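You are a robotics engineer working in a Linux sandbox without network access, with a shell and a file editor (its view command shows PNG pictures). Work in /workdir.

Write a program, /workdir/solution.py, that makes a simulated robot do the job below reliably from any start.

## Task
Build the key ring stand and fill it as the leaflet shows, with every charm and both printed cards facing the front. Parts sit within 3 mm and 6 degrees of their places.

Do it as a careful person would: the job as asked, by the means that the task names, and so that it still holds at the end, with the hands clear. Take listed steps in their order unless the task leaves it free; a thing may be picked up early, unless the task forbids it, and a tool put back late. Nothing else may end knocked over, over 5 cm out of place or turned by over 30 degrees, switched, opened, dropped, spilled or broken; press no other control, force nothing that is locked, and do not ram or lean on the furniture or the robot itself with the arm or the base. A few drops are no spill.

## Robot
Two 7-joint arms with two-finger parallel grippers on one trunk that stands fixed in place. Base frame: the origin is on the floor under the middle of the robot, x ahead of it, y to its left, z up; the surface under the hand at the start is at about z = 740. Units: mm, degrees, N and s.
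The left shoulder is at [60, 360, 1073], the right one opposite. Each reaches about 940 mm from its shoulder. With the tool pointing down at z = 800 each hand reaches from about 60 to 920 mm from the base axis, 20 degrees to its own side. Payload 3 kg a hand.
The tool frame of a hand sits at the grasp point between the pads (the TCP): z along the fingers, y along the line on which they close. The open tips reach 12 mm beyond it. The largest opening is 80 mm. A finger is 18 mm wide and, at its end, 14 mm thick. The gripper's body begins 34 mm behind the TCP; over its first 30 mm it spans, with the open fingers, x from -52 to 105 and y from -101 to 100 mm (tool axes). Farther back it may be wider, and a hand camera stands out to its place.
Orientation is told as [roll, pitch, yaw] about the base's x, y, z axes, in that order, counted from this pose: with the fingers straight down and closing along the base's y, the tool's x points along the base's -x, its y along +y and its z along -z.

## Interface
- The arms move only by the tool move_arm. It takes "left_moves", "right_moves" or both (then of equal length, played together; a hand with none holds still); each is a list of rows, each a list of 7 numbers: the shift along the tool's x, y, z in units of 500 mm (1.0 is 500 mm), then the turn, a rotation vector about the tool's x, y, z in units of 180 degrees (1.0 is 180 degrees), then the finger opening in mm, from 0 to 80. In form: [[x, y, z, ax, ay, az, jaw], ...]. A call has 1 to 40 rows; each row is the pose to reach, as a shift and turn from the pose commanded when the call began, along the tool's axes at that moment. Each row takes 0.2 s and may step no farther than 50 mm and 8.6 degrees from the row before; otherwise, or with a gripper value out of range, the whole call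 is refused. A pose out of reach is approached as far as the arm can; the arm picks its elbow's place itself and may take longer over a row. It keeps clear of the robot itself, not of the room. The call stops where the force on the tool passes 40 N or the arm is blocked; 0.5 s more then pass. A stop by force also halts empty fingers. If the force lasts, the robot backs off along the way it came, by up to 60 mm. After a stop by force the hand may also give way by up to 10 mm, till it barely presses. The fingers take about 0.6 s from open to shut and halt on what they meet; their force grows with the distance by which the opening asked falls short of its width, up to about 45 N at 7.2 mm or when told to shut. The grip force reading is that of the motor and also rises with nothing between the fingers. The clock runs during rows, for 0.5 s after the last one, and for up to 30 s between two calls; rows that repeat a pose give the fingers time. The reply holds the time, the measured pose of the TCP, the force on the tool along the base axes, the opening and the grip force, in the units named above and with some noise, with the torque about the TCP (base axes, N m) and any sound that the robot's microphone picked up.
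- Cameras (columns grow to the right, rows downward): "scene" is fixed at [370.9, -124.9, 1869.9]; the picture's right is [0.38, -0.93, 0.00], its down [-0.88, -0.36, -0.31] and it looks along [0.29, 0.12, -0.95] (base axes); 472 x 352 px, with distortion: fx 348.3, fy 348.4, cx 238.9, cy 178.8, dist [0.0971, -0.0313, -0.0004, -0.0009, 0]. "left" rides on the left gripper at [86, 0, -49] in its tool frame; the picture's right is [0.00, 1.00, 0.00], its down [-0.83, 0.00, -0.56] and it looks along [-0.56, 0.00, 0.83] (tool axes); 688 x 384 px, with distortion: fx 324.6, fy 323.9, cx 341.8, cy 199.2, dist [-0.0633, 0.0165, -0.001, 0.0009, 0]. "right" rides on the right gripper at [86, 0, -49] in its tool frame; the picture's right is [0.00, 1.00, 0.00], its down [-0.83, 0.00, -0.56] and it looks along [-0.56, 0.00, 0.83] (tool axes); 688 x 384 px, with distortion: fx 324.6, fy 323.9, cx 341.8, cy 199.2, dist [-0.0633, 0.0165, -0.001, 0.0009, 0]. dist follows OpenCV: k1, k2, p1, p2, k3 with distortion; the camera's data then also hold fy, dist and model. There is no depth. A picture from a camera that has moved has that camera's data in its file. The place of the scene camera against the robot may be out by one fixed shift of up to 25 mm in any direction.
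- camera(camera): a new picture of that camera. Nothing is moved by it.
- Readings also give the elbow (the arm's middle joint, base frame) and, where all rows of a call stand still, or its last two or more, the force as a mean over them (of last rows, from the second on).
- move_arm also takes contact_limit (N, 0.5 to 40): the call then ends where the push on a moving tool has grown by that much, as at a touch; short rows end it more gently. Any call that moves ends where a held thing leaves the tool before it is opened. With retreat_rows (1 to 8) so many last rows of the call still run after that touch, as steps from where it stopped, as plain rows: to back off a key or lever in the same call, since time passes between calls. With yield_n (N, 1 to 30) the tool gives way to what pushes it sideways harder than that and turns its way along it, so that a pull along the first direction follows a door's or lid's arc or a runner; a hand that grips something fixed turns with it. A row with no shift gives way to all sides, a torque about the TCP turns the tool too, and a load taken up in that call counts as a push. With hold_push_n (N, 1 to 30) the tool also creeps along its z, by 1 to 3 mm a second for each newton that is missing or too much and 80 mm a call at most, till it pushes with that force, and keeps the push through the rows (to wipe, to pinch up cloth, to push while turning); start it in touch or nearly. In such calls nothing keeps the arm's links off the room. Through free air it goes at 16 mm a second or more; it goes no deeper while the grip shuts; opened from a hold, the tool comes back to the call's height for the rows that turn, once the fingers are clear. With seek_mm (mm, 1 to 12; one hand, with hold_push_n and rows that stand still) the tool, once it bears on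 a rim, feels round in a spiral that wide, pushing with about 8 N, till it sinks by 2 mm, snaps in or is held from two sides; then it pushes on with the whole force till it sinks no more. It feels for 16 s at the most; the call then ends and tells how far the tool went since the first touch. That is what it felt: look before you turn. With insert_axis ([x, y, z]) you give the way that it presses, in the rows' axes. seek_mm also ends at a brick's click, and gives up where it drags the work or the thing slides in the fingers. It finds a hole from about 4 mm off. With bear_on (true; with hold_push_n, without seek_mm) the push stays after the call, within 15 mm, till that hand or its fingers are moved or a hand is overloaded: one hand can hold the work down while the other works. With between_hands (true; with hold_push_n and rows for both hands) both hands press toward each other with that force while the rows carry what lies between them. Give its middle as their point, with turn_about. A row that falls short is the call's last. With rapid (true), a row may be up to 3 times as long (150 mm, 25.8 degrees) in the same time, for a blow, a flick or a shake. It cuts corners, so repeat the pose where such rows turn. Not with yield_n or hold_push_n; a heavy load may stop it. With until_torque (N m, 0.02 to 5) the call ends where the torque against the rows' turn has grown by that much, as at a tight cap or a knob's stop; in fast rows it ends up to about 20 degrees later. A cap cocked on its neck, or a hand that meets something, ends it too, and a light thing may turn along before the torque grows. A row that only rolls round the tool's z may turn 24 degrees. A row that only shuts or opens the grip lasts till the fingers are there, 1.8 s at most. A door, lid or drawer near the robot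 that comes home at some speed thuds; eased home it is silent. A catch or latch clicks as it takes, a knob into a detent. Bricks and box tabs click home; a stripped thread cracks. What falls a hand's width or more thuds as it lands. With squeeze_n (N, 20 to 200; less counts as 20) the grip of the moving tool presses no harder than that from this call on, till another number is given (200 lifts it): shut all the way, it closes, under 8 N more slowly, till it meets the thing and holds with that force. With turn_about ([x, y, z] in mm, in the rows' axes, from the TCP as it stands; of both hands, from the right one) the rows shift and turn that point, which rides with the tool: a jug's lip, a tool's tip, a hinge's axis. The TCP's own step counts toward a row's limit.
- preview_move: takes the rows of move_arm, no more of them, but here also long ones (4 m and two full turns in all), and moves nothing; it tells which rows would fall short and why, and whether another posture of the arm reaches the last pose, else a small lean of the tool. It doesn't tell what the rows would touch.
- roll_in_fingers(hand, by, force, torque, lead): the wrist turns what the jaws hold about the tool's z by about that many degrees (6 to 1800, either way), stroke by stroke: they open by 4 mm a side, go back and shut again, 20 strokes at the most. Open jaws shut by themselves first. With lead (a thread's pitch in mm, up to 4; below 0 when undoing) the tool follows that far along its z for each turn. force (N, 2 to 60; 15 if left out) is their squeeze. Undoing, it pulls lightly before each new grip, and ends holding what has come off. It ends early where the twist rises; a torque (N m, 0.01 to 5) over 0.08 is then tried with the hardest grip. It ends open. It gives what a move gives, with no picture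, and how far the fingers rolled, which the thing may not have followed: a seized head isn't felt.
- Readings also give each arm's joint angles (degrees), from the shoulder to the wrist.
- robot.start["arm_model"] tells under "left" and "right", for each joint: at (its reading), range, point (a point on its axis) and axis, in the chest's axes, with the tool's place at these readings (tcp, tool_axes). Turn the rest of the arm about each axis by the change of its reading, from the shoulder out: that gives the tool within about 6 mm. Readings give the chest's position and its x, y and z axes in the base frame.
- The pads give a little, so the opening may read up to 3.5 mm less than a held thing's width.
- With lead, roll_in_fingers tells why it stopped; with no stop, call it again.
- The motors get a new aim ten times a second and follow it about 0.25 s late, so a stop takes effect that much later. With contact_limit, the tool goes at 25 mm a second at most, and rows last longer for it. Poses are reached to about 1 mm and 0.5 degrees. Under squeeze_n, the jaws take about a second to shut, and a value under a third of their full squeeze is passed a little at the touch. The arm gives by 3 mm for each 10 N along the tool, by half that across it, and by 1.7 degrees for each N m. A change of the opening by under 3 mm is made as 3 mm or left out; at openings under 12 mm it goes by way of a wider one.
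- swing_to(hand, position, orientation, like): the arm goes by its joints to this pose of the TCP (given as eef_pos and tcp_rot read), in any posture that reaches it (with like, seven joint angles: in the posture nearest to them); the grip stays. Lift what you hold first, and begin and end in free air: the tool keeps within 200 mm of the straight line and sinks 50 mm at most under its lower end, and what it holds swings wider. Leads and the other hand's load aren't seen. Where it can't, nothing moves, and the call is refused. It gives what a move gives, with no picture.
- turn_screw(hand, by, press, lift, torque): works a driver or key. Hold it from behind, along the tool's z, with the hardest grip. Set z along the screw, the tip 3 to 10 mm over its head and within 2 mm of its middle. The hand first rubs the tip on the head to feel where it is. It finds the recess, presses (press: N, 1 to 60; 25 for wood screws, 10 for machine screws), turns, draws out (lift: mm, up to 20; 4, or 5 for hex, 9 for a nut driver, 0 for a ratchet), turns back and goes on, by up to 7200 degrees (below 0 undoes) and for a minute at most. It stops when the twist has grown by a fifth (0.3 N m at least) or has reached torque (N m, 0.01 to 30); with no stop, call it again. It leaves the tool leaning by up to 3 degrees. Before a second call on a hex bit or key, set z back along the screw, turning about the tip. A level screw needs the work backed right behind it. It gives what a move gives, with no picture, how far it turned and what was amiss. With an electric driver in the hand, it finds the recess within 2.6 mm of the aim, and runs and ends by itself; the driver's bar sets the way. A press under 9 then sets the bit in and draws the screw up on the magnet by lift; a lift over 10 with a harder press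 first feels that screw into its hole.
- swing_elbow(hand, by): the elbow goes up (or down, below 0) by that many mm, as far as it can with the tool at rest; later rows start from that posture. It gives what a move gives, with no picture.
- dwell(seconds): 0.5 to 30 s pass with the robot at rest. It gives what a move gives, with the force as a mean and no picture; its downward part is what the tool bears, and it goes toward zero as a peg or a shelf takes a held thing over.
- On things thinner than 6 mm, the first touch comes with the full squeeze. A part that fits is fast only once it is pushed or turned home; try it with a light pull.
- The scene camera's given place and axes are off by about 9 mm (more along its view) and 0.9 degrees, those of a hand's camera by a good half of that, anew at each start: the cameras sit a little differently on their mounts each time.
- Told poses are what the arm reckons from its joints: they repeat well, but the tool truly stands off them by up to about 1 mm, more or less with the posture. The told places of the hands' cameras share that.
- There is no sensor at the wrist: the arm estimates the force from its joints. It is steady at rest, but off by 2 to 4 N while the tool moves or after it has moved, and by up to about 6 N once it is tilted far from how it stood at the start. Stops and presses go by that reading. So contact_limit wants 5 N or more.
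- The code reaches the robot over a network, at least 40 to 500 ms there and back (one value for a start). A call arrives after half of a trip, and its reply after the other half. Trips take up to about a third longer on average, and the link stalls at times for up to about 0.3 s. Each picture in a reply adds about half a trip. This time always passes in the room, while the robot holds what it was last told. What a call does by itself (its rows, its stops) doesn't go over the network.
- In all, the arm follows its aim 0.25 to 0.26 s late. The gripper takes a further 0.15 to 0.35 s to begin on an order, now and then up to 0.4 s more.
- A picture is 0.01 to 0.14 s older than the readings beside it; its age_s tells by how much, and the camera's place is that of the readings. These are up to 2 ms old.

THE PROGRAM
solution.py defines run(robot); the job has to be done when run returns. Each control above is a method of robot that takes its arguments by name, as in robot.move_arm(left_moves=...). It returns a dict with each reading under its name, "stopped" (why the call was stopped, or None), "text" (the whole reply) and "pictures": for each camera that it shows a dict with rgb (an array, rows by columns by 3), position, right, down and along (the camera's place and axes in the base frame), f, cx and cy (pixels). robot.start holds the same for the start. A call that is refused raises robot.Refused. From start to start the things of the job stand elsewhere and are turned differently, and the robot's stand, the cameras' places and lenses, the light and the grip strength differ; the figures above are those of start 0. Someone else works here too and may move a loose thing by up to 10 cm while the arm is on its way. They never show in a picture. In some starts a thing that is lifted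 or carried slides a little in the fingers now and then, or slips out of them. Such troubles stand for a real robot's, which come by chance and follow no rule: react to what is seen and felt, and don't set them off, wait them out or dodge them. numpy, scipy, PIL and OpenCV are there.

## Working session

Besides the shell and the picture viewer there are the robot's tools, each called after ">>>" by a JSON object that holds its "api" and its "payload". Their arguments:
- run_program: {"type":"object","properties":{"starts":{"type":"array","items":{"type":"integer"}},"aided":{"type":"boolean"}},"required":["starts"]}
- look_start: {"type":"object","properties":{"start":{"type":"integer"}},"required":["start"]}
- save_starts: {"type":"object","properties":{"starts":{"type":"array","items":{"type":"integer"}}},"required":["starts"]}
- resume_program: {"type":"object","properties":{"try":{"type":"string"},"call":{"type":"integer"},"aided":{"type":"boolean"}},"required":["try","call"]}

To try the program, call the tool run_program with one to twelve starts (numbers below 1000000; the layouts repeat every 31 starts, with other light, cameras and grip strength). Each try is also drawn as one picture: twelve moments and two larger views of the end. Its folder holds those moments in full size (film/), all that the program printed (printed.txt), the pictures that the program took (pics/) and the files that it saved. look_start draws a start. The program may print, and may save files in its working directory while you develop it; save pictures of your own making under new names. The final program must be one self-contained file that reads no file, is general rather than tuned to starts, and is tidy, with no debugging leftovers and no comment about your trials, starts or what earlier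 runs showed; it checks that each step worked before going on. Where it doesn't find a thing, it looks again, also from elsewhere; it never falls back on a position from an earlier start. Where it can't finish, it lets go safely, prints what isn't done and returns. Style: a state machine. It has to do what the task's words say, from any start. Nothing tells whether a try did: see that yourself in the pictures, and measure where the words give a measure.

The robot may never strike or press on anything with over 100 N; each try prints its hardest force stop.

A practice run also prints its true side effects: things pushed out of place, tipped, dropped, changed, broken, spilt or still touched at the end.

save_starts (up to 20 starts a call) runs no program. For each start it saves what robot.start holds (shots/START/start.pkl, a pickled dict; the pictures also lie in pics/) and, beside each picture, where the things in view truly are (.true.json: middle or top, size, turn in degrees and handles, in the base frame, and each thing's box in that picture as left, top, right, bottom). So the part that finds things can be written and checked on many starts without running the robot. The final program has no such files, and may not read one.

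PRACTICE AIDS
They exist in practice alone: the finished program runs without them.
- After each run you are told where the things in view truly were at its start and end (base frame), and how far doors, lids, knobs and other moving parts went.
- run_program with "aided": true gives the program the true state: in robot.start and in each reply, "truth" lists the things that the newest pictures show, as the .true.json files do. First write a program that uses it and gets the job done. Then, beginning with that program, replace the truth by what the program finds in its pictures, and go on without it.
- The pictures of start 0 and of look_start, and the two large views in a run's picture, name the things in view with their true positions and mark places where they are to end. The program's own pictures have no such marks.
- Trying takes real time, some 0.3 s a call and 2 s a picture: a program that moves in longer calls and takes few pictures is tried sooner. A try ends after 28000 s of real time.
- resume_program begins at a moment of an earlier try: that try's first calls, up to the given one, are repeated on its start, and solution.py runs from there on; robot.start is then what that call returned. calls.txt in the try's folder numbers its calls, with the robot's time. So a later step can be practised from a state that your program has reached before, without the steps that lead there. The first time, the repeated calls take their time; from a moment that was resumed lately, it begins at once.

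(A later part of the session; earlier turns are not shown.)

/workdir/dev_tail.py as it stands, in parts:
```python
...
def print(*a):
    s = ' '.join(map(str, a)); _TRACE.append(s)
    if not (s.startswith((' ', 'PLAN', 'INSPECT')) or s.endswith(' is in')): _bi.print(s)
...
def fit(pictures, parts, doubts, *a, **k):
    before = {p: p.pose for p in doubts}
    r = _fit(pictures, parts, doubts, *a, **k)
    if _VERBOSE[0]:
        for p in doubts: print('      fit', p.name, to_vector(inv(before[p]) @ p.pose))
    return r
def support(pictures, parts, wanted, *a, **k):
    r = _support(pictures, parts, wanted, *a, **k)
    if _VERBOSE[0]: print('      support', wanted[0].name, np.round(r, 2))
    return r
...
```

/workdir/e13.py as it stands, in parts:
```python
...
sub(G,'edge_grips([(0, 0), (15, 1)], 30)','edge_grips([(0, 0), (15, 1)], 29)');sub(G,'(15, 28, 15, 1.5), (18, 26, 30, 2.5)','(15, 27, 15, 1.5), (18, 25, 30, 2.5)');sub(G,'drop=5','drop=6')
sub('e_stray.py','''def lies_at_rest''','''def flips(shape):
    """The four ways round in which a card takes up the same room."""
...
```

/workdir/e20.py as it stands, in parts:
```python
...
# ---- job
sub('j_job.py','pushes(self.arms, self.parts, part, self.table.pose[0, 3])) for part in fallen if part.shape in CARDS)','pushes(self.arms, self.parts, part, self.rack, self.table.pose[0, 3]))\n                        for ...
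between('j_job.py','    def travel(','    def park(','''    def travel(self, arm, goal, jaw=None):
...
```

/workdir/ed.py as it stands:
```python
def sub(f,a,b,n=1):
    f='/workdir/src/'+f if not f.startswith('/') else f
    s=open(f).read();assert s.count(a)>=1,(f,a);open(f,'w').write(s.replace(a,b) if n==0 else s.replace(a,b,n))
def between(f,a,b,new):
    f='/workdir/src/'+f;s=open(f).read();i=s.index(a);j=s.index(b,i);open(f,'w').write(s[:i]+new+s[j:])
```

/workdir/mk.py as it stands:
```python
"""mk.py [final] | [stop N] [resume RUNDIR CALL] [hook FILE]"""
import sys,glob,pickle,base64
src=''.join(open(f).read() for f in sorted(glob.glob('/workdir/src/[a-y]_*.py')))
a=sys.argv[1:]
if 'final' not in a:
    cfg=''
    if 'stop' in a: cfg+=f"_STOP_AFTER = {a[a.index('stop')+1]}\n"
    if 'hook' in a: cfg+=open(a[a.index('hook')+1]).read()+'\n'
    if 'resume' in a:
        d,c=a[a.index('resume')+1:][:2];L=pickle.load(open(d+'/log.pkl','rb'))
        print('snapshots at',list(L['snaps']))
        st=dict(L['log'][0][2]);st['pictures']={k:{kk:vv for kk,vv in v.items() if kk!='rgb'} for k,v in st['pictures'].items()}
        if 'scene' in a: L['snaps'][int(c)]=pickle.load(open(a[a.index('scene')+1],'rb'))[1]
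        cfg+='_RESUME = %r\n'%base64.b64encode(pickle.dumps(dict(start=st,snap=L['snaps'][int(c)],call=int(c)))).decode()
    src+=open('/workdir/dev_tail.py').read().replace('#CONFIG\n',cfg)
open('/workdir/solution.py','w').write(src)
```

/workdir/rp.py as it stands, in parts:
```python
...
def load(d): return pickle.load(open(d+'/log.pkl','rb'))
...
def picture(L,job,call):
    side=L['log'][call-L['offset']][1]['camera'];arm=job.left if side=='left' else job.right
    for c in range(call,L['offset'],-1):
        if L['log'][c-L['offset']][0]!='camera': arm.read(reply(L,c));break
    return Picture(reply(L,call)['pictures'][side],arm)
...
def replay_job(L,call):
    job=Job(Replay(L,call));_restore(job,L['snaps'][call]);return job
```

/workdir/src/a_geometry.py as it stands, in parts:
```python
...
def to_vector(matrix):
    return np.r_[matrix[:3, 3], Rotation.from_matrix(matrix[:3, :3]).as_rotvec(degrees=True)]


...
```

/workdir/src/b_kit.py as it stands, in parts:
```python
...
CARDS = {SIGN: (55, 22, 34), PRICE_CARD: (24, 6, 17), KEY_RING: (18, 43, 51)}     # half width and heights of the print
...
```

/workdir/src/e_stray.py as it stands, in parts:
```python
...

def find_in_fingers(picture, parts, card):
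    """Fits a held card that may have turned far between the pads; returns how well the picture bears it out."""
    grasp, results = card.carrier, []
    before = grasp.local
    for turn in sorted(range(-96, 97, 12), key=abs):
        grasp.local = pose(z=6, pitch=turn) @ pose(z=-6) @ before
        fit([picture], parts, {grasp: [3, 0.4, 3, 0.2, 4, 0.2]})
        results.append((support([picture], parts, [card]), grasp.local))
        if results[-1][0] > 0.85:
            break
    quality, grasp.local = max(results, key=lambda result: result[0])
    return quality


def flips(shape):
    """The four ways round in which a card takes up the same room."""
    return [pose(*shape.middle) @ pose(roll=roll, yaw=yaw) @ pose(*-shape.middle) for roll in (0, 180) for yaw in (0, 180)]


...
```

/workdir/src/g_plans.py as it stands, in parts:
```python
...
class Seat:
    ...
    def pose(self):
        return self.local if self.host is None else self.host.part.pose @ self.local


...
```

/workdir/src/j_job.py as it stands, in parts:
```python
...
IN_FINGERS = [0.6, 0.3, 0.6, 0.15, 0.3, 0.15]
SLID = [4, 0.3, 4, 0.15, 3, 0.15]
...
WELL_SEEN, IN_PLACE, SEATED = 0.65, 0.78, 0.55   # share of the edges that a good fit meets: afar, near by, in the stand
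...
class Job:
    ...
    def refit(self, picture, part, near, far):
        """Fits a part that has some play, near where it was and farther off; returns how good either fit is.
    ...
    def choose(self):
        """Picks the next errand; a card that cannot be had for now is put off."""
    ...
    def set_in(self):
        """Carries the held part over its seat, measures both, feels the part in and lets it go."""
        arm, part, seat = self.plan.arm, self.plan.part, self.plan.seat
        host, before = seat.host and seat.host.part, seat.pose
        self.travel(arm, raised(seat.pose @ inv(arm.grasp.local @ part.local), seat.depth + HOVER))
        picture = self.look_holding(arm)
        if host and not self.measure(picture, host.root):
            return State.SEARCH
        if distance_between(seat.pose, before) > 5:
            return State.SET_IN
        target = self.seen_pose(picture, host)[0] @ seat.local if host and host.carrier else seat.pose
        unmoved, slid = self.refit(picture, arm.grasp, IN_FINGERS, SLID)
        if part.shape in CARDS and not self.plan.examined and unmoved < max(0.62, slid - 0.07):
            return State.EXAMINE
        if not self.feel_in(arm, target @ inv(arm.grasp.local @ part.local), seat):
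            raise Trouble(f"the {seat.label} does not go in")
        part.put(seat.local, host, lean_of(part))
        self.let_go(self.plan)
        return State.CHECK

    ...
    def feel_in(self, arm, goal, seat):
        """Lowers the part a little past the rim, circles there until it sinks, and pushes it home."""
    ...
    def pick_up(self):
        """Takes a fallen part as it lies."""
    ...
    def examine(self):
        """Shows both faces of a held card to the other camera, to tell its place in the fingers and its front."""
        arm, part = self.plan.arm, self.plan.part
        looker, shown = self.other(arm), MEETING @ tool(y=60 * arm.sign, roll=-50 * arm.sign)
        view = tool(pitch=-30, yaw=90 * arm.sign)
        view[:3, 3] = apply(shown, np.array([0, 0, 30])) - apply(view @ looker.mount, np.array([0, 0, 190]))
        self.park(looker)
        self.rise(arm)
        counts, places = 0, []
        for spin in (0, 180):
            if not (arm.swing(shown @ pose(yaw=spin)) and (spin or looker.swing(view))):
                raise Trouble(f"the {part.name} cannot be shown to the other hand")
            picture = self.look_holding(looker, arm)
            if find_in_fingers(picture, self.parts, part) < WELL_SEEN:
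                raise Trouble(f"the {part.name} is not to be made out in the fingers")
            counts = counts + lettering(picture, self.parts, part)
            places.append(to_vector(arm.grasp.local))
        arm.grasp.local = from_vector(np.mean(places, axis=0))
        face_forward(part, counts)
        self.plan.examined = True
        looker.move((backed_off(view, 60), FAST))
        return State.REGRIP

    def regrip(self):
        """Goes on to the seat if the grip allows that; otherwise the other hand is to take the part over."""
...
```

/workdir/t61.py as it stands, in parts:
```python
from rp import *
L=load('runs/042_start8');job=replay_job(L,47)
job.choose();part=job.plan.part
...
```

```bash
cd /workdir && cat src/g_plans.py
```

```text
# ------------------------------------------------------------------------------------ planning

CARD_LEAN = 3.2                # key rings tip forward in their slots under the weight of the charm
HOVER = 16.0                   # height over the rim of a seat from which it is looked at
BITES = (7.0, 11.0)            # how far the finger tips may reach onto a fallen part
GRAZE = 1.2                    # how much nearer than usual they may come to what it lies on
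STEEPEST = 44                  # slant at which a card can still be pinched
KEPT, JUT = 9.0, 24.0          # how far the middle of a pushed card stays on the table, and how far the card juts out
LONGEST_PUSH = 130.0
FLOORS = (TABLE_Z, BOARD_Z, RACK_TOP - 13, RACK_TOP - 5, RACK_TOP, DECK_Z)
MEETING = pose(620, 0, 1110)   # where one hand takes a part from the other
STAND_OFF = 90.0               # how far from there each hand waits
OVER_LOW = 70.0                # height over a nearly level grip at which the hand turns
STAND_AT = np.array([660.0, 0.0])
RACK_TO_BOARD = pose(7.4, -300, BOARD_Z - RACK_TOP)
RACK_TO_TABLE = pose(-196.6, 310, TABLE_Z - RACK_TOP)


@dataclass(eq=False)
class Seat:
    """A place in the stand: the name of the part that belongs there, and what it sits on."""
    label: str
    wants: str
    local: np.ndarray
    host: "Seat" = None
    depth: float = SEAT_DEPTH
    drop: float = 0.0          # the last stretch, where the hand has no room and the part slides down alone
    by_way_of: "Seat" = None   # where the part can be set down to be gripped anew
    after: tuple = ()          # the seats that are to be filled first
    part: Part = None
    put_off: bool = False

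    @property
    def pose(self):
        return self.local if self.host is None else self.host.part.pose @ self.local


def halfway(seats):
    """The free places by way of which a part can get into these seats."""
    return [seat.by_way_of for seat in seats if seat.by_way_of and seat.by_way_of.part is None]


def leaflet(base):
    """The seats in the leaflet's order.

    The hand needs the room over the rows behind the one that it fills, and the sign leaves the inner
    back slots open from the side only; the outer slots of the middle row serve to change the grip.
    """
    def chained(first, seats):
        for earlier, later in itertools.pairwise([first, *((seat,) for seat in seats)]):
            later[0].after = earlier
        return seats

    floor = Seat("base", "base", None, part=base)
    uprights = (*(Seat(f"{name} side", "side", pose(0, y), floor) for name, y in (("right", -85), ("left", 85))),
                Seat("post", "post", pose(82, 0, -2), floor, depth=SEAT_DEPTH + 2))
    rails = [Seat(f"rail {row + 1}", "rail", pose(x, 0, top + 24), floor, depth=9) for row, (x, top) in enumerate(STEPS)]
    sign, price = Seat("sign", "sign", pose(z=176), uprights[2]), Seat("price card", "price card", pose(-88), floor, drop=6)
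    rings = []
    for inner, outer in (("red", "white"), ("blue", "yellow")):
        half = [Seat(f"{colour} key ring in row {row + 1}", colour, pose(0, COLUMNS[colour]), rails[row])
                for row, colour in ((0, outer), (0, inner), (1, inner), (2, inner), (2, outer), (1, outer))]
        for seat in half[2:5]:
            seat.by_way_of = half[5]
        rings += chained((price,), half)
    return [*uprights, *chained(uprights, [*rails, sign, price]), *sorted(rings, key=lambda seat: seat.host is not rails[0])]


@dataclass(eq=False)
class Grip:
    """A pose of the tool in a part's frame, the width of what it closes on, and how awkward it is."""
    pose: np.ndarray
    width: float
    cost: float


@dataclass
class Handling:
    """How a kind of part is held: as it is set in, and by which boxes, across which axes, when it has fallen."""
    shape: Shape
    thickness: float
    openings: tuple            # the usual one first
    poses: list                # of the tool, each with its cost
    holds: list
    turns: tuple = (0,)        # turns about z that leave it the same
    circles: tuple = (1.0, 1.7, 2.5)     # radii in which it is led round on a rim that it has met
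    knob_grips: tuple = ()

    @cached_property
    def grips(self):
        return [Grip(place, self.thickness, cost) for place, cost in self.poses]

    @cached_property
    def free_grips(self):
        """All the grips on its holds that keep the hand clear of the rest of it."""
        itself, grips = Solids([(np.eye(4), self.shape.bulk)]), list(self.knob_grips)
        for corners, axis in self.holds:
            width, found = np.ptp(corners[:, axis]), list(grips_round(corners, axis))
            clear = np.min([room(itself, [backed_off(place, by) for place, _ in found], width + 3) for by in (0, 20)], 0)
            grips += [Grip(place, width, 4 * (1 - share) + np.linalg.norm(place[:3, 3] - self.shape.middle) / 60)
                      for (place, share), clearance in zip(found, clear) if clearance > 1.4]
        return grips


def grips_round(corners, axis):
    """Poses of the tool that close across one axis of a box, each with the share of the pads that lies on it."""
    half, closing = np.ptp(corners, axis=0) / 2, np.eye(3)[axis]
    pads = grid_probes(0, np.linspace(-8, 8, 7), [0], np.linspace(-6.5, 11.5, 10))[:, :3]
    for angle in range(0, 360, 15):
        frame = frame_of(corners.mean(0), closing, np.roll(closing, 1)) @ pose(pitch=angle)
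        x, z = frame[:3, 0], frame[:3, 2]
        span = np.abs(x) @ half
        for aside, bite in itertools.product(np.linspace(-span, span, 2 * int(span / 10) + 3)[1:-1], BITES):
            entry = np.max(-(half + np.sign(z) * aside * x) / (np.abs(z) + 1e-9))
            place = frame @ pose(aside, 0, entry + bite - 12)
            share = (np.abs(apply(place, pads) - corners.mean(0)) < half).all(1).mean()
            if share > 0.25:
                yield from ((place @ pose(yaw=turn), share) for turn in (0, 180))


def edge_grips(offsets, z):
    """Grips from above across a part's x, at these distances from its middle, the camera either way."""
    return [(tool(0, way * offset, z, yaw=yaw), cost + (0.3 if way * yaw > 0 else 0))
            for offset, cost in offsets for way in ((1, -1) if offset else (1,)) for yaw in (-90, 90)]


def leaning_grips(*variants):
    """Grips across a part's x with the wrist toward either end of it and the camera on top."""
    return [(tool(0, way * offset, z, pitch=lean, yaw=way * 90), cost)
            for offset, z, lean, cost in variants for way in (1, -1)]


HANDLING = {handling.shape: handling for handling in (
    Handling(SIDE, 9, (24,), [(tool(-2, 0, 40, pitch=-lean) @ pose(yaw=turn), abs(lean) / 10 + turn / 180)
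                              for lean in (0, 10, 20, 30, -10) for turn in (0, 180)],
             [*((corners, 1) for corners in SIDE.boxes[:4]), (box((24, 68), 4.5, (44, 70)), 0),
              (box((-26, -8), 4.5, (-SEAT_DEPTH, 42)), 2), (box((-74, -56), 4.5, (0, 14)), 2)]),
    Handling(POST, 16, (30,), [(tool(0, -25, 168, pitch=lean, yaw=90), abs(lean) / 10) for lean in (0, -10, -20, -30, 10)],
             [(POST.boxes[0], 0), (POST.boxes[0], 1), (POST.boxes[1], 0), (POST.boxes[1], 2)],
             turns=(0, 180), circles=(3.0, 4.5, 6.0)),
    Handling(RAIL, 26, (38, 31), [(grip, cost + extra) for z, extra in ((-6, 0), (1, 2)) for grip, cost
                                  in edge_grips([(0, 0), (30, 0.5), (55, 1), (80, 1.5), (104, 2), (112, 4)], z)],
             [(RAIL.boxes[0], 0), (RAIL.boxes[0], 2)], turns=(0, 180)),
    Handling(SIGN, 2, (14,), edge_grips([(0, 0), (20, 0.5), (40, 1)], 42)
             + leaning_grips((20, 40, 15, 1.5), (10, 40, 32, 2.5)), [(SIGN.boxes[0], 0)]),
    Handling(PRICE_CARD, 2, (14,), edge_grips([(0, 0), (15, 1)], 29)
             + leaning_grips((15, 27, 15, 1.5), (18, 25, 30, 2.5)), [(PRICE_CARD.boxes[0], 0)]),
    Handling(KEY_RING, 2, (14,), edge_grips([(0, 0), (11, 0.5)], 52.5) + leaning_grips((27, 39, 70, 2)),
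             [(KEY_RING.boxes[0], 0)],
             knob_grips=[Grip(pose(-15, 0, 15, roll=angle) @ pose(z=aside, pitch=90), 22, 2 + abs(angle) / 90 + abs(aside) / 4)
                         for angle in range(-180, 180, 10) for aside in (0, -5.5, 5.5)]))}


@dataclass
class Plan:
    """One errand: an arm takes a part by a grip, then sets it in a seat or drags its carrier along."""
    arm: Arm
    part: Part
    grip: Grip
    opening: float
    turn: float = 0.0
    seat: Seat = None
    drag: list = None
    sweep: tuple = ()          # the poses by which the hand stands up a card that it has pinched at a slant
    attempts: int = 0
    examined: bool = False

    @property
    def handling(self):
        return HANDLING[self.part.shape]

    @property
    def hold(self):
        """The pose of the tool in the part's frame as it is before the turn."""
        return pose(yaw=self.turn) @ self.grip.pose

    @property
    def taking(self):
        return self.sweep[-1] if self.sweep else self.part.upright @ self.hold

    @property
    def entry(self):
        return self.sweep[0] if self.sweep else self.taking

    @property
    def key(self):
        return self.arm, self.part, self.grip, self.turn

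    def stations(self):
        """The poses that the hand has to reach with open and with shut fingers."""
        opened, shut = [], []
        if not self.part.held:
            opened += [backed_off(self.entry, by) for by in (GRAZE if self.sweep else 0, 15, 30)]
            shut += [*self.sweep[2::2], raised(self.taking, SEAT_DEPTH + HOVER)]
        if self.seat:
            seated = raised(self.seat.pose @ self.grip.pose, self.seat.drop)
            opened += [seated, backed_off(seated, 15)]
            shut += [raised(seated, self.seat.depth + HOVER)]
        return opened, shut


class Push(Plan):
    """An errand without a grip: the finger tips slide a card along, by the poses of the sweep."""

    def stations(self):
        return [raised(self.sweep[0], by) for by in (15, 30)], [raised(place, 3) for place in self.sweep]


def lies_low(target):
    """Whether the tool is so nearly level that the wrist has to roll over."""
    return bool(target[2, 2] > -0.3 or (target[2, 2] > -0.75 and target[0, 2] > 0.3))


def backed_off(target, by):
    return target @ pose(z=-by)


def obstacles(parts, *without):
    return Solids([(part.pose, part.shape.bulk) for part in parts if not any(part.rides_on(other) for other in without)])


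def room(solids, targets, gap, load=()):
    """The clearance of the hand, and of the (pose in the hand, boxes) of its load, at each pose."""
    bodies = [(np.eye(4), hand_boxes(gap)), *load]
    hands = Solids([(target @ local, boxes) for target in targets for local, boxes in bodies])
    return hands.clearances(solids).reshape(len(targets), -1).min(1)


def merit(clearance, margin, cost):
    """How good a plan is; minus infinity where it cannot be done."""
    if clearance < 1.5 or margin < 3:
        return -np.inf
    return min(clearance, 6) + min(margin, 18) / 4 - cost


def best_plan(parts, options, failed):
    """The best of the (plan, cost) options that can be done, or None; those that have failed come last."""
    best, best_merit, solids = None, -np.inf, cache(lambda part: obstacles(parts, part))
    for plan, cost in options:
        opened, shut = plan.stations()
        margin = min(plan.arm.margin(target) for target in opened + shut)
        cost += np.linalg.norm(opened[0][:2, 3] - plan.arm.shoulder[:2]) / 1000 + 5 * failed.count(plan.key)
        if merit(np.inf, margin, cost) > best_merit:
            clearance = min(*room(solids(plan.part), opened, plan.opening), *room(solids(plan.part), shut, plan.grip.width))
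            if plan.part.fallen and merit(clearance, margin, cost) > best_merit:
                cost += plan.arm.strain(raised(opened[-1], OVER_LOW), opened[0])
            if merit(clearance, margin, cost) > best_merit:
                best, best_merit = plan, merit(clearance, margin, cost)
    return best


def transfers(arms, offered, seats):
    """The options for bringing one of the offered parts into one of the seats by a usual grip."""
    for part in offered:
        handling = HANDLING[part.shape]
        for arm, seat, (rank, opening), turn, grip in itertools.product(
                arms, seats, enumerate(handling.openings), handling.turns, handling.grips):
            yield Plan(arm, part, grip, opening, turn, seat), grip.cost + 5 * rank


def pick_ups(arms, parts, part):
    """The options for taking a fallen part by any grip at all."""
    solids = obstacles(parts, part)
    for grip in HANDLING[part.shape].free_grips:
        taking = part.pose @ grip.pose
        if taking[2, 2] < 0.3 and room(solids, [taking], grip.width + 5)[0] > 1.5:
            for arm, (spare, cost) in itertools.product(arms, ((12, 0), (6, 1))):
                yield Plan(arm, part, grip, grip.width + spare), grip.cost + cost + tilt(taking @ DOWNWARD) / 45


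def scoops(arms, parts, card):
    """The options for a card that lies too flat: its edge is pinched at a slant, and it swings into line as that rises."""
    corners, solids = card.shape.boxes[0], obstacles(parts, card)
    half, up = np.ptp(corners, axis=0) / 2, np.sign(card.pose[2, 0]) * np.eye(3)[0]
    for outward in (*np.eye(3)[1:], *-np.eye(3)[1:]):
        edge = frame_of(corners.mean(0) + outward * half - up, up, -outward)
        length, span = 2 * np.abs(outward) @ half, np.abs(edge[:3, 0]) @ half - 8
        lying = card.pose @ edge
        askew = np.degrees(np.arcsin(lying[2, 0]))
        for slant, aside, twist, turn in itertools.product(
                (20, 30, 38, STEEPEST), np.linspace(-span, span, 7), np.array([0, -18, 18]) - askew, (0, 180)):
            def gap(lifted, bite):
                angle = np.radians(slant - lifted)
                return bite * np.tan(angle) + 2 / np.cos(angle)

            def hand(lifted, bite):
                return (lying @ pose(z=length, roll=lifted) @ pose(aside, 0, -length, roll=slant - lifted)
                        @ pose(0, gap(lifted, bite) / 2, pitch=twist) @ pose(z=bite - 12, yaw=turn))

            bite = next((bite for bite in (7, 5.5, 4, 3, 2) if hand(0, bite)[2, 2] < -0.4
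                         and room(solids, [backed_off(hand(0, bite), GRAZE)], gap(0, bite) + 10)[0] > 1.5), None)
            if bite:
                sweep = tuple(hand(lifted, bite) for lifted in np.linspace(0, slant, slant // 8 + 2))
                grip = Grip(edge @ pose(aside, 1, pitch=twist) @ pose(z=bite - 12, yaw=turn), 2, 0)
                cost = 16 / bite + (slant / 30) ** 2 + abs(aside) / span + abs(twist) / 12 + length / 60
                yield from ((Plan(arm, card, grip, gap(0, bite) + 10, sweep=sweep), cost) for arm in arms)


def slides(card, solids, rack, edge):
    """Direction, length and cost of the ways by which a card gets to the table's front edge, or to a free lane there.

    On the rack it keeps to its trough and stops as it tips over the end; from on top, it then leans there.
    """
    (front, right, low), (back, left, high) = Solids([(raised(card.pose, 1.5), card.shape.bulk)]).bounds()
    to_go, lane = min(card.middle[0] - KEPT, front + JUT) - edge, box((edge, back), (right - 6, left + 6), (low, high))
    x, y, z = apply(inv(rack.pose), card.middle)
    on_rack = abs(x) < RACK_ROWS[-1] and abs(y) < RACK_END and z > -13
    for angle in heading(rack.pose) + np.array([-90, 90]) if on_rack else (0, -20, 20, -45, 45, -70, 70, -90, 90):
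        way = -pose(yaw=angle)[:3, 0]
        tipping = RACK_END + 5 - y * np.sign(way[1]) if on_rack else ENDLESS
        lengths = np.arange(0, min(max(to_go, 1) / max(-way[0], 0.01), 600), 2.0)
        shifts, rests = [pose(*(length * way)) for length in lengths], to_go + lengths * way[0]
        slid = Solids([(raised(shift @ card.pose, 1.5), card.shape.bulk) for shift in shifts])
        clearances = slid.clearances(solids).reshape(len(shifts), -1).min(1)
        free = np.logical_and.accumulate(clearances > min(clearances[0], 0) - 2)
        leads_on = (rests < 3) | (Solids([(shift, [lane]) for shift in shifts]).clearances(solids) > 0)
        leads_on |= (lengths > tipping + 12) & (z > -3)
        costs = np.where(free & leads_on, rests / 40 + lengths / 200 + (rests >= 3), np.inf)
        if costs.argmin() > 1:
            yield angle, min(lengths[costs.argmin()], tipping, LONGEST_PUSH), costs.min()


def pushes(arms, parts, card, rack, edge):
    """The options for pushing a card with the finger tips, which should meet it on both sides of its middle."""
    itself, behind = Solids([(card.pose, card.shape.bulk)]), np.arange(100, 0, -1.5)
    rim, (low, high) = apply(card.pose, card.shape.points), np.array(itself.bounds())[:, 2]
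    for (angle, length, cost), floor, (yaw, gap), (roll, pitch), aside in itertools.product(
            slides(card, obstacles(parts, card), rack, edge), [floor for floor in FLOORS if low - 6 < floor < high - 1],
            ((0, 16), (180, 16), (0, 0), (180, 0), (90, 0), (-90, 0)),
            ((0, 0), (0, -10), (10, -10), (-10, -10), (0, -20), (0, -30)), (0, -8, 8)):
        way, across = -pose(yaw=angle)[:3, 0], pose(yaw=angle)[:3, 1]
        hand, fingers = pose(roll=roll, pitch=pitch) @ tool(yaw=angle + yaw), hand_boxes(gap)[:6]
        hand = pose(*(card.middle + aside * across - 12 * hand[:3, 2])[:2],
                    floor - Solids([(hand, fingers)]).bounds()[0][2]) @ hand
        met = Solids([(raised(pose(*(-100 * way)) @ hand, 1), fingers)]).hide(rim, card.middle - ENDLESS * way)
        met = (rim[met] - card.middle)[(rim[met] - card.middle) @ way < 0] @ across
        if len(met) and min(met.max(), -met.min()) > 2:
            coming = Solids([(pose(*(-by * way)) @ raised(hand, up), fingers) for by in behind for up in (1, 8, 16)])
            touch = behind[(coming.clearances(itself).reshape(len(behind), -1).min(1) < 0).argmax()]
            sweep = [pose(*((by - touch) * way)) @ hand for by in np.linspace(-7, length, 10)]
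            cost += 20 / min(met.max(), -met.min()) + max(floor - low, 0) / 4 + np.hypot(roll * 3, pitch) / 15
            yield from ((Push(arm, card, Grip(np.eye(4), gap, 0), gap, sweep=sweep), cost) for arm in arms)


def settings(plan, seats):
    """The options for setting a held part in by the grip that it is held with, if that is like a usual one."""
    held = inv(plan.part.pose) @ plan.arm.pose
    for seat, turn in itertools.product(seats, plan.handling.turns):
        grip = Grip(pose(yaw=-turn) @ held, plan.grip.width, 0)
        unlike = min(angle_between(grip.pose, usual.pose) for usual in plan.handling.grips)
        if unlike < 32:
            yield Plan(plan.arm, plan.part, grip, plan.handling.openings[0], turn, seat), unlike / 10


def leaves_room(hold, opening, other):
    """The clearance between a hand that comes or goes at this pose and the other plan's hand."""
    others = Solids([(other.hold, hand_boxes(gap)) for gap in (other.grip.width, other.opening)])
    return room(others, [backed_off(hold, by) for by in (0, 25, 50)], opening).min()


def plan_hand_over(giving, arms, parts, seats, failed):
    """The other hand's grip on a held part: one to set it in with, or else one that leaves room for that."""
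    def apart(plan):
        return min(leaves_room(plan.hold, plan.opening, giving), leaves_room(giving.hold, giving.opening, plan))

    part, taker = giving.part, next(arm for arm in arms if arm is not giving.arm)
    options = [(plan, cost + 40 / apart(plan)) for plan, cost in transfers([taker], [part], seats) if apart(plan) > 6]
    direct = best_plan(parts, options, failed)
    final = direct or best_plan(parts, transfers(arms, [part], seats), failed)
    if direct or not final:
        return direct
    best, best_merit = None, -np.inf
    for grip in giving.handling.free_grips:
        plan = Plan(taker, part, grip, grip.width + 12)
        cost = grip.cost + 5 * failed.count(plan.key)
        if 14 - cost > best_merit and apart(plan) > 4:
            value = min(apart(plan), 18) / 3 + np.clip(leaves_room(plan.hold, plan.opening, final), 0, 16) / 2 - cost
            best, best_merit = (plan, value) if value > best_merit else (best, best_merit)
    return best


def meetings(giving, taking):
    """Poses of a part in which both hands can hold it, each from its own side; the easiest first."""
    left, right = sorted((giving, taking), key=lambda plan: -plan.arm.sign)
    wrists, middle = [backed_off(plan.hold, WRIST_BEHIND)[:3, 3] for plan in (left, right)], (left.hold + right.hold)[:3, 3] / 2
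    between = frame_of(middle, wrists[0] - wrists[1], (wrists[0] + wrists[1]) / 2 - middle + [1e-3, 2e-3, 3e-3])
    found = []
    for pitch, yaw in itertools.product(range(-180, 180, 20), (0, -20, 20)):
        place = MEETING @ pose(yaw=yaw) @ pose(pitch=pitch) @ inv(between)
        hands = [(plan.arm, place @ backed_off(plan.hold, by)) for plan in (left, right) for by in (0, STAND_OFF)]
        if all(arm.margin(hand) > 10 and hand[0, 2] > -0.3 and hand[2, 2] < 0.3 for arm, hand in hands):
            found.append((sum(hand[2, 2] - hand[0, 2] for arm, hand in hands) + abs(yaw) / 40, place, hands))
    for _, place, hands in sorted(found, key=lambda entry: entry[0]):
        postures = [arm.posture(hand) for arm, hand in hands]
        if all(posture is not None and posture[5] > 20 for posture in postures):
            yield place


def plan_drag(arms, parts, handles, ways):
    """The grip on one of the handles with which their carrier gets farthest along one of the ways."""
    best, best_merit = None, -np.inf
    for part, way in itertools.product(handles, ways):
        handling, carrier = HANDLING[part.shape], part.root
        opening = handling.openings[0]
        standing, passed = obstacles(parts, part), obstacles(parts, carrier)
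        for arm, grip in itertools.product(arms, handling.grips):
            taking = part.upright @ grip.pose
            targets = [place @ inv(carrier.pose) @ taking for place in way]
            able = np.array([arm.margin(target) for target in targets]) > 5
            able &= np.abs(np.diff([arm.wrist_angle(target) for target in [taking, *targets]])) < 90
            count = np.cumprod(able).sum()
            if count and arm.margin(taking) > 5:
                count = np.cumprod(room(passed, targets[:count], opening) > 5).sum()
                value = merit(room(standing, [taking], opening)[0], arm.margin(backed_off(taking, 30)), grip.cost)
                value -= len(way) - count + 10 * (count < len(way))
                if count and value > best_merit:
                    best, best_merit = Plan(arm, part, grip, opening, drag=way[:count]), value
    return best


def level_way(*stations):
    """Level poses a short step apart through stations of (x, y, yaw)."""
    way = []
    for start, end in itertools.pairwise(np.array(stations, float)):
        count = int(np.ceil(max(np.linalg.norm(end[:2] - start[:2]) / 10, abs(end[2] - start[2]) / 4)))
        way += [pose(x, y, DECK_Z, yaw=yaw) for x, y, yaw in np.linspace(start, end, count + 1)[1:]]
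    return way


def crowding(base, parts, places, wanted):
    """For each place of the base, how badly it falls short of the wanted distance from other things."""
    others = Solids([(part.pose, part.shape.bulk) for part in parts
                     if not part.rides_on(base) and part.shape not in GROUND])
    return np.maximum(wanted - Solids([(place, BASE.boxes) for place in places]).clearances(others), 0) ** 2


def overhang(board, places):
    """For each place of the base, how far its feet come too near the front or back edge of the board."""
    feet = np.array([apply(inv(board.pose) @ place, BASE_FEET)[:, 0] for place in places])
    return np.maximum(np.abs(feet).max(1) + 10 - BOARD.boxes[0][1, 0], 0)


def building_site(base, board, parts, arm):
    """A free spot for the base, facing the robot, where the arm that brings the key rings reaches all of it."""
    spots = np.array(list(itertools.product(STAND_AT[0] + np.arange(0, 90, 5.0), np.arange(-110, 40, 5.0))))
    places = [pose(x, y, DECK_Z) for x, y in spots]
    farthest = tool(0, COLUMNS["white"] - 11, 140, yaw=-90)
    shortfall = np.maximum([15 - arm.margin(place @ farthest) for place in places], 0)
    cost = crowding(base, parts, places, 22) / 3 + np.linalg.norm((spots - STAND_AT) * [1.5, 1], axis=1)
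    return spots[(cost + 5 * shortfall + 3 * overhang(board, places)).argmin()]


def ways_to_site(base, board, parts, site):
    """The clearest way there: slide to a spot, turn on it, slide on; either way round if that is close."""
    def trouble(places):
        return crowding(base, parts, places, 10) + overhang(board, places) ** 2

    start, yaw = base.pose[:2, 3], heading(base.pose)
    spots = [start, site, *itertools.product(np.arange(680, 800, 10.0), np.arange(-110, 50, 8.0))]
    options = []
    for first in [yaw] + ([yaw - 360 * np.sign(yaw)] if abs(yaw) > 150 else []):
        turns = [pose(z=DECK_Z, yaw=angle) for angle in np.linspace(first, 0, 16)]
        turning = trouble([pose(*spot) @ turn for spot in spots for turn in turns])
        detours = [np.linalg.norm(spot - start) + np.linalg.norm(spot - site) for spot in np.array(spots)]
        promising = np.argsort(turning.reshape(len(spots), -1).sum(1) + detours)[:8]
        ways = [level_way((*start, first), (*spots[k], first), (*spots[k], 0), (*site, 0)) for k in promising]
        options.append(min(ways, key=lambda way: trouble(way).sum() + 5 * len(way)))
    return options


def plan_route(arm, parts, goal, gap):
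    """Legs that take the hand and its load to the goal over everything, no higher than need be."""
    held = [part for part in parts if part.rides_on(arm)]
    load = [(inv(arm.pose) @ part.pose, part.shape.bulk) for part in held]
    solids, start = obstacles(parts, arm), arm.aim
    ends = room(solids, [start, goal], gap, load)
    best, best_slack = None, -np.inf
    for rise in (None, 0, 20, 40, 65, 90, 120, 150, 185, 220, 260):
        corners = [] if rise is None else [
            arm.within_reach(raised(end, max(start[2, 3], goal[2, 3]) + rise - end[2, 3])) for end in (start, goal)]
        samples = [target for a, b in itertools.pairwise([start, *corners, goal]) for target in arm.between(a, b, 12)]
        gone = np.array([[np.linalg.norm((target - end)[:3, 3]) for end in (start, goal)] for target in samples])
        needed = np.minimum((ends - 1.5 + 0.2 * np.maximum(gone - 20, 0)).min(1), 20)
        slack = (room(solids, samples, gap, load) - needed).min()
        if slack > best_slack + 0.5 or slack >= 0:
            best, best_slack = corners, slack
        if slack >= 0:
            break
    corners = [corner for corner in best if min(np.linalg.norm(corner - end) for end in (start, goal)) > 0.5]
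    return [(corner, FAST) for corner in corners] + [(goal, FAST)]
```

```bash
cd /workdir && cat > e1.py <<'EOF'
from ed import *
between('e_stray.py','def find_in_fingers','def flips','''def find_in_fingers(picture, parts, part, most_turn):
    """Fits a held part that may have slid or turned far between the pads; returns how well the picture bears it out."""
    grasp, results = part.carrier, [(0.0, part.carrier.local)]
    for x, z in ((0, 0), (0, 8), (0, 15), (8, 4), (-8, 4)):
        for turn in sorted(range(-most_turn, most_turn + 1, 12), key=abs):
            if max(quality for quality, _ in results) < (0.78 if z else 0.85):
                grasp.local = pose(x, 0, z) @ pose(z=6, pitch=turn) @ pose(z=-6) @ results[0][1]
                fit([picture], parts, {grasp: [3, 0.4, 3, 0.2, 4, 0.2]})
                results.append((support([picture], parts, [part]), grasp.local))
    quality, grasp.local = max(results, key=lambda result: result[0])
    return quality


''')
sub('j_job.py','find_in_fingers(picture, self.parts, part) < WELL_SEEN','find_in_fingers(picture, self.parts, part, 96) < WELL_SEEN')
sub('j_job.py','''        if not self.feel_in(arm, target @''','''        if part.shape not in CARDS and max(unmoved, slid) < IN_PLACE:
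            near = arm.grasp.local
            if find_in_fingers(picture, self.parts, part, 12) < max(unmoved, slid) + 0.1:
                arm.grasp.local = near
        if not self.feel_in(arm, target @''')
EOF
python e1.py && cat > t63.py <<'EOF'
from rp import *
import time
L=load('runs/042_start8');job=replay_job(L,47)
job.choose();part=job.plan.part
p0=picture(L,job,50)
job.pick_up();job.regrip()
p=picture(L,job,56)
g=job.plan.arm.grasp
print(job.refit(p,g,IN_FINGERS,SLID),to_vector(g.local).round(1))
t=time.time();print(find_in_fingers(p,job.parts,part,12),to_vector(g.local).round(1),time.time()-t)
EOF
cat devlib.py | head -20; python t63.py; cat t62.py
```

```text
import pickle,glob,json,time,sys,re
import numpy as np,cv2
np.set_printoptions(precision=2,suppress=True,linewidth=170)
for _f in sorted(glob.glob('/workdir/src/[a-y]_*.py')): exec(compile(open(_f).read(),_f,'exec'))
class FakeArm:
    def __init__(s,side,st,gap=12):
        s.side=side;s.calibration=np.eye(4);s.gap=gap
        s.mount=inv(tool(*st[side+'_eef_pos'],*st[side+'_tcp_rot']))@told_pose(st['pictures'][side])
def loadlog(path,skip=0):
    log=pickle.load(open(path,'rb'));A={s:FakeArm(s,log[0]) for s in('left','right')}
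    return [Picture(r['pictures'][s],A[s]) for r in log[skip:] for s in A if s in r.get('pictures',{})],A
def overlay(p,parts,s=2,only=None,crop=None):
    im=cv2.resize(p.rgb.clip(0,255).astype(np.uint8),None,fx=s,fy=s,interpolation=cv2.INTER_CUBIC);occ=p.occluders(parts)
    off=np.arange(-3,3.1,.5)
    for part in only or parts:
        e=Edges(p,part,occ);st=e.strength(off);m,w=nearest_peaks(st,off,np.zeros(len(st)),1.)
        for q,ok in zip(e.pixels,(abs(m)<1)&(w>.15)):
            cv2.circle(im,tuple(np.round(((q+.5)*s-.5)*16).astype(int).tolist()),12,(0,255,0) if ok else (255,0,255),-1,cv2.LINE_AA,4)
    if crop: im=im[int(crop[1]*s):int(crop[3]*s),int(crop[0]*s):int(crop[2]*s)]
    return im
[0.55, 0.5827338129496403] [-0.6  0.4  0.1 -0.  -0.1  0.1]
0.8741721854304636 [ 2.8  0.5 12.3  0.1  2.5  0. ] 0.25086402893066406
import glob,re,collections,numpy as np
S=collections.defaultdict(list)
for f in glob.glob('runs/028*/trace.txt')+glob.glob('runs/038*/trace.txt')+glob.glob('runs/04[12]*/trace.txt'):
    l=open(f).read().split('\n')
    for i in range(len(l)-4):
        if 'fit grasp' in l[i] and 'fit grasp' in l[i+2] and 'support' in l[i+1] and 'support' in l[i+3] and 'support' in l[i-1] and 'grasp' not in l[i-2]:
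            n=l[i+1].split()[1];n=n if n in('side','rail','post','sign','price') else 'ring'
            S[n].append((float(l[i+1].split()[-1]),float(l[i+3].split()[-1]),l[i+2].split('grasp')[1],f[5:18]))
for n,v in S.items():
    a=np.array([x[:2] for x in v]);print(n,len(v),np.percentile(a[:,0],[0,5,25,50,75]).round(2),np.percentile(a[:,1]-a[:,0],[50,75,90,100]).round(2))
    if n in('side','rail','post','sign','price'):
        for x in v:
            if x[0]<0.7 or x[1]-x[0]>0.08: print('    ',x)
```

```bash
cd /workdir && python mk.py && tail -5 solution.py
```

```text
        if getattr(robot, 'replay', False) is not True:
            _pickle.dump(dict(log=R.log, snaps=snaps, offset=_OFFSET, resumed=res), open('log.pkl', 'wb'))
        print('END', R.t)
        if getattr(robot, 'replay', False) is not True: open('trace.txt', 'w').write('\n'.join(_TRACE) + '\n')
    return job
```

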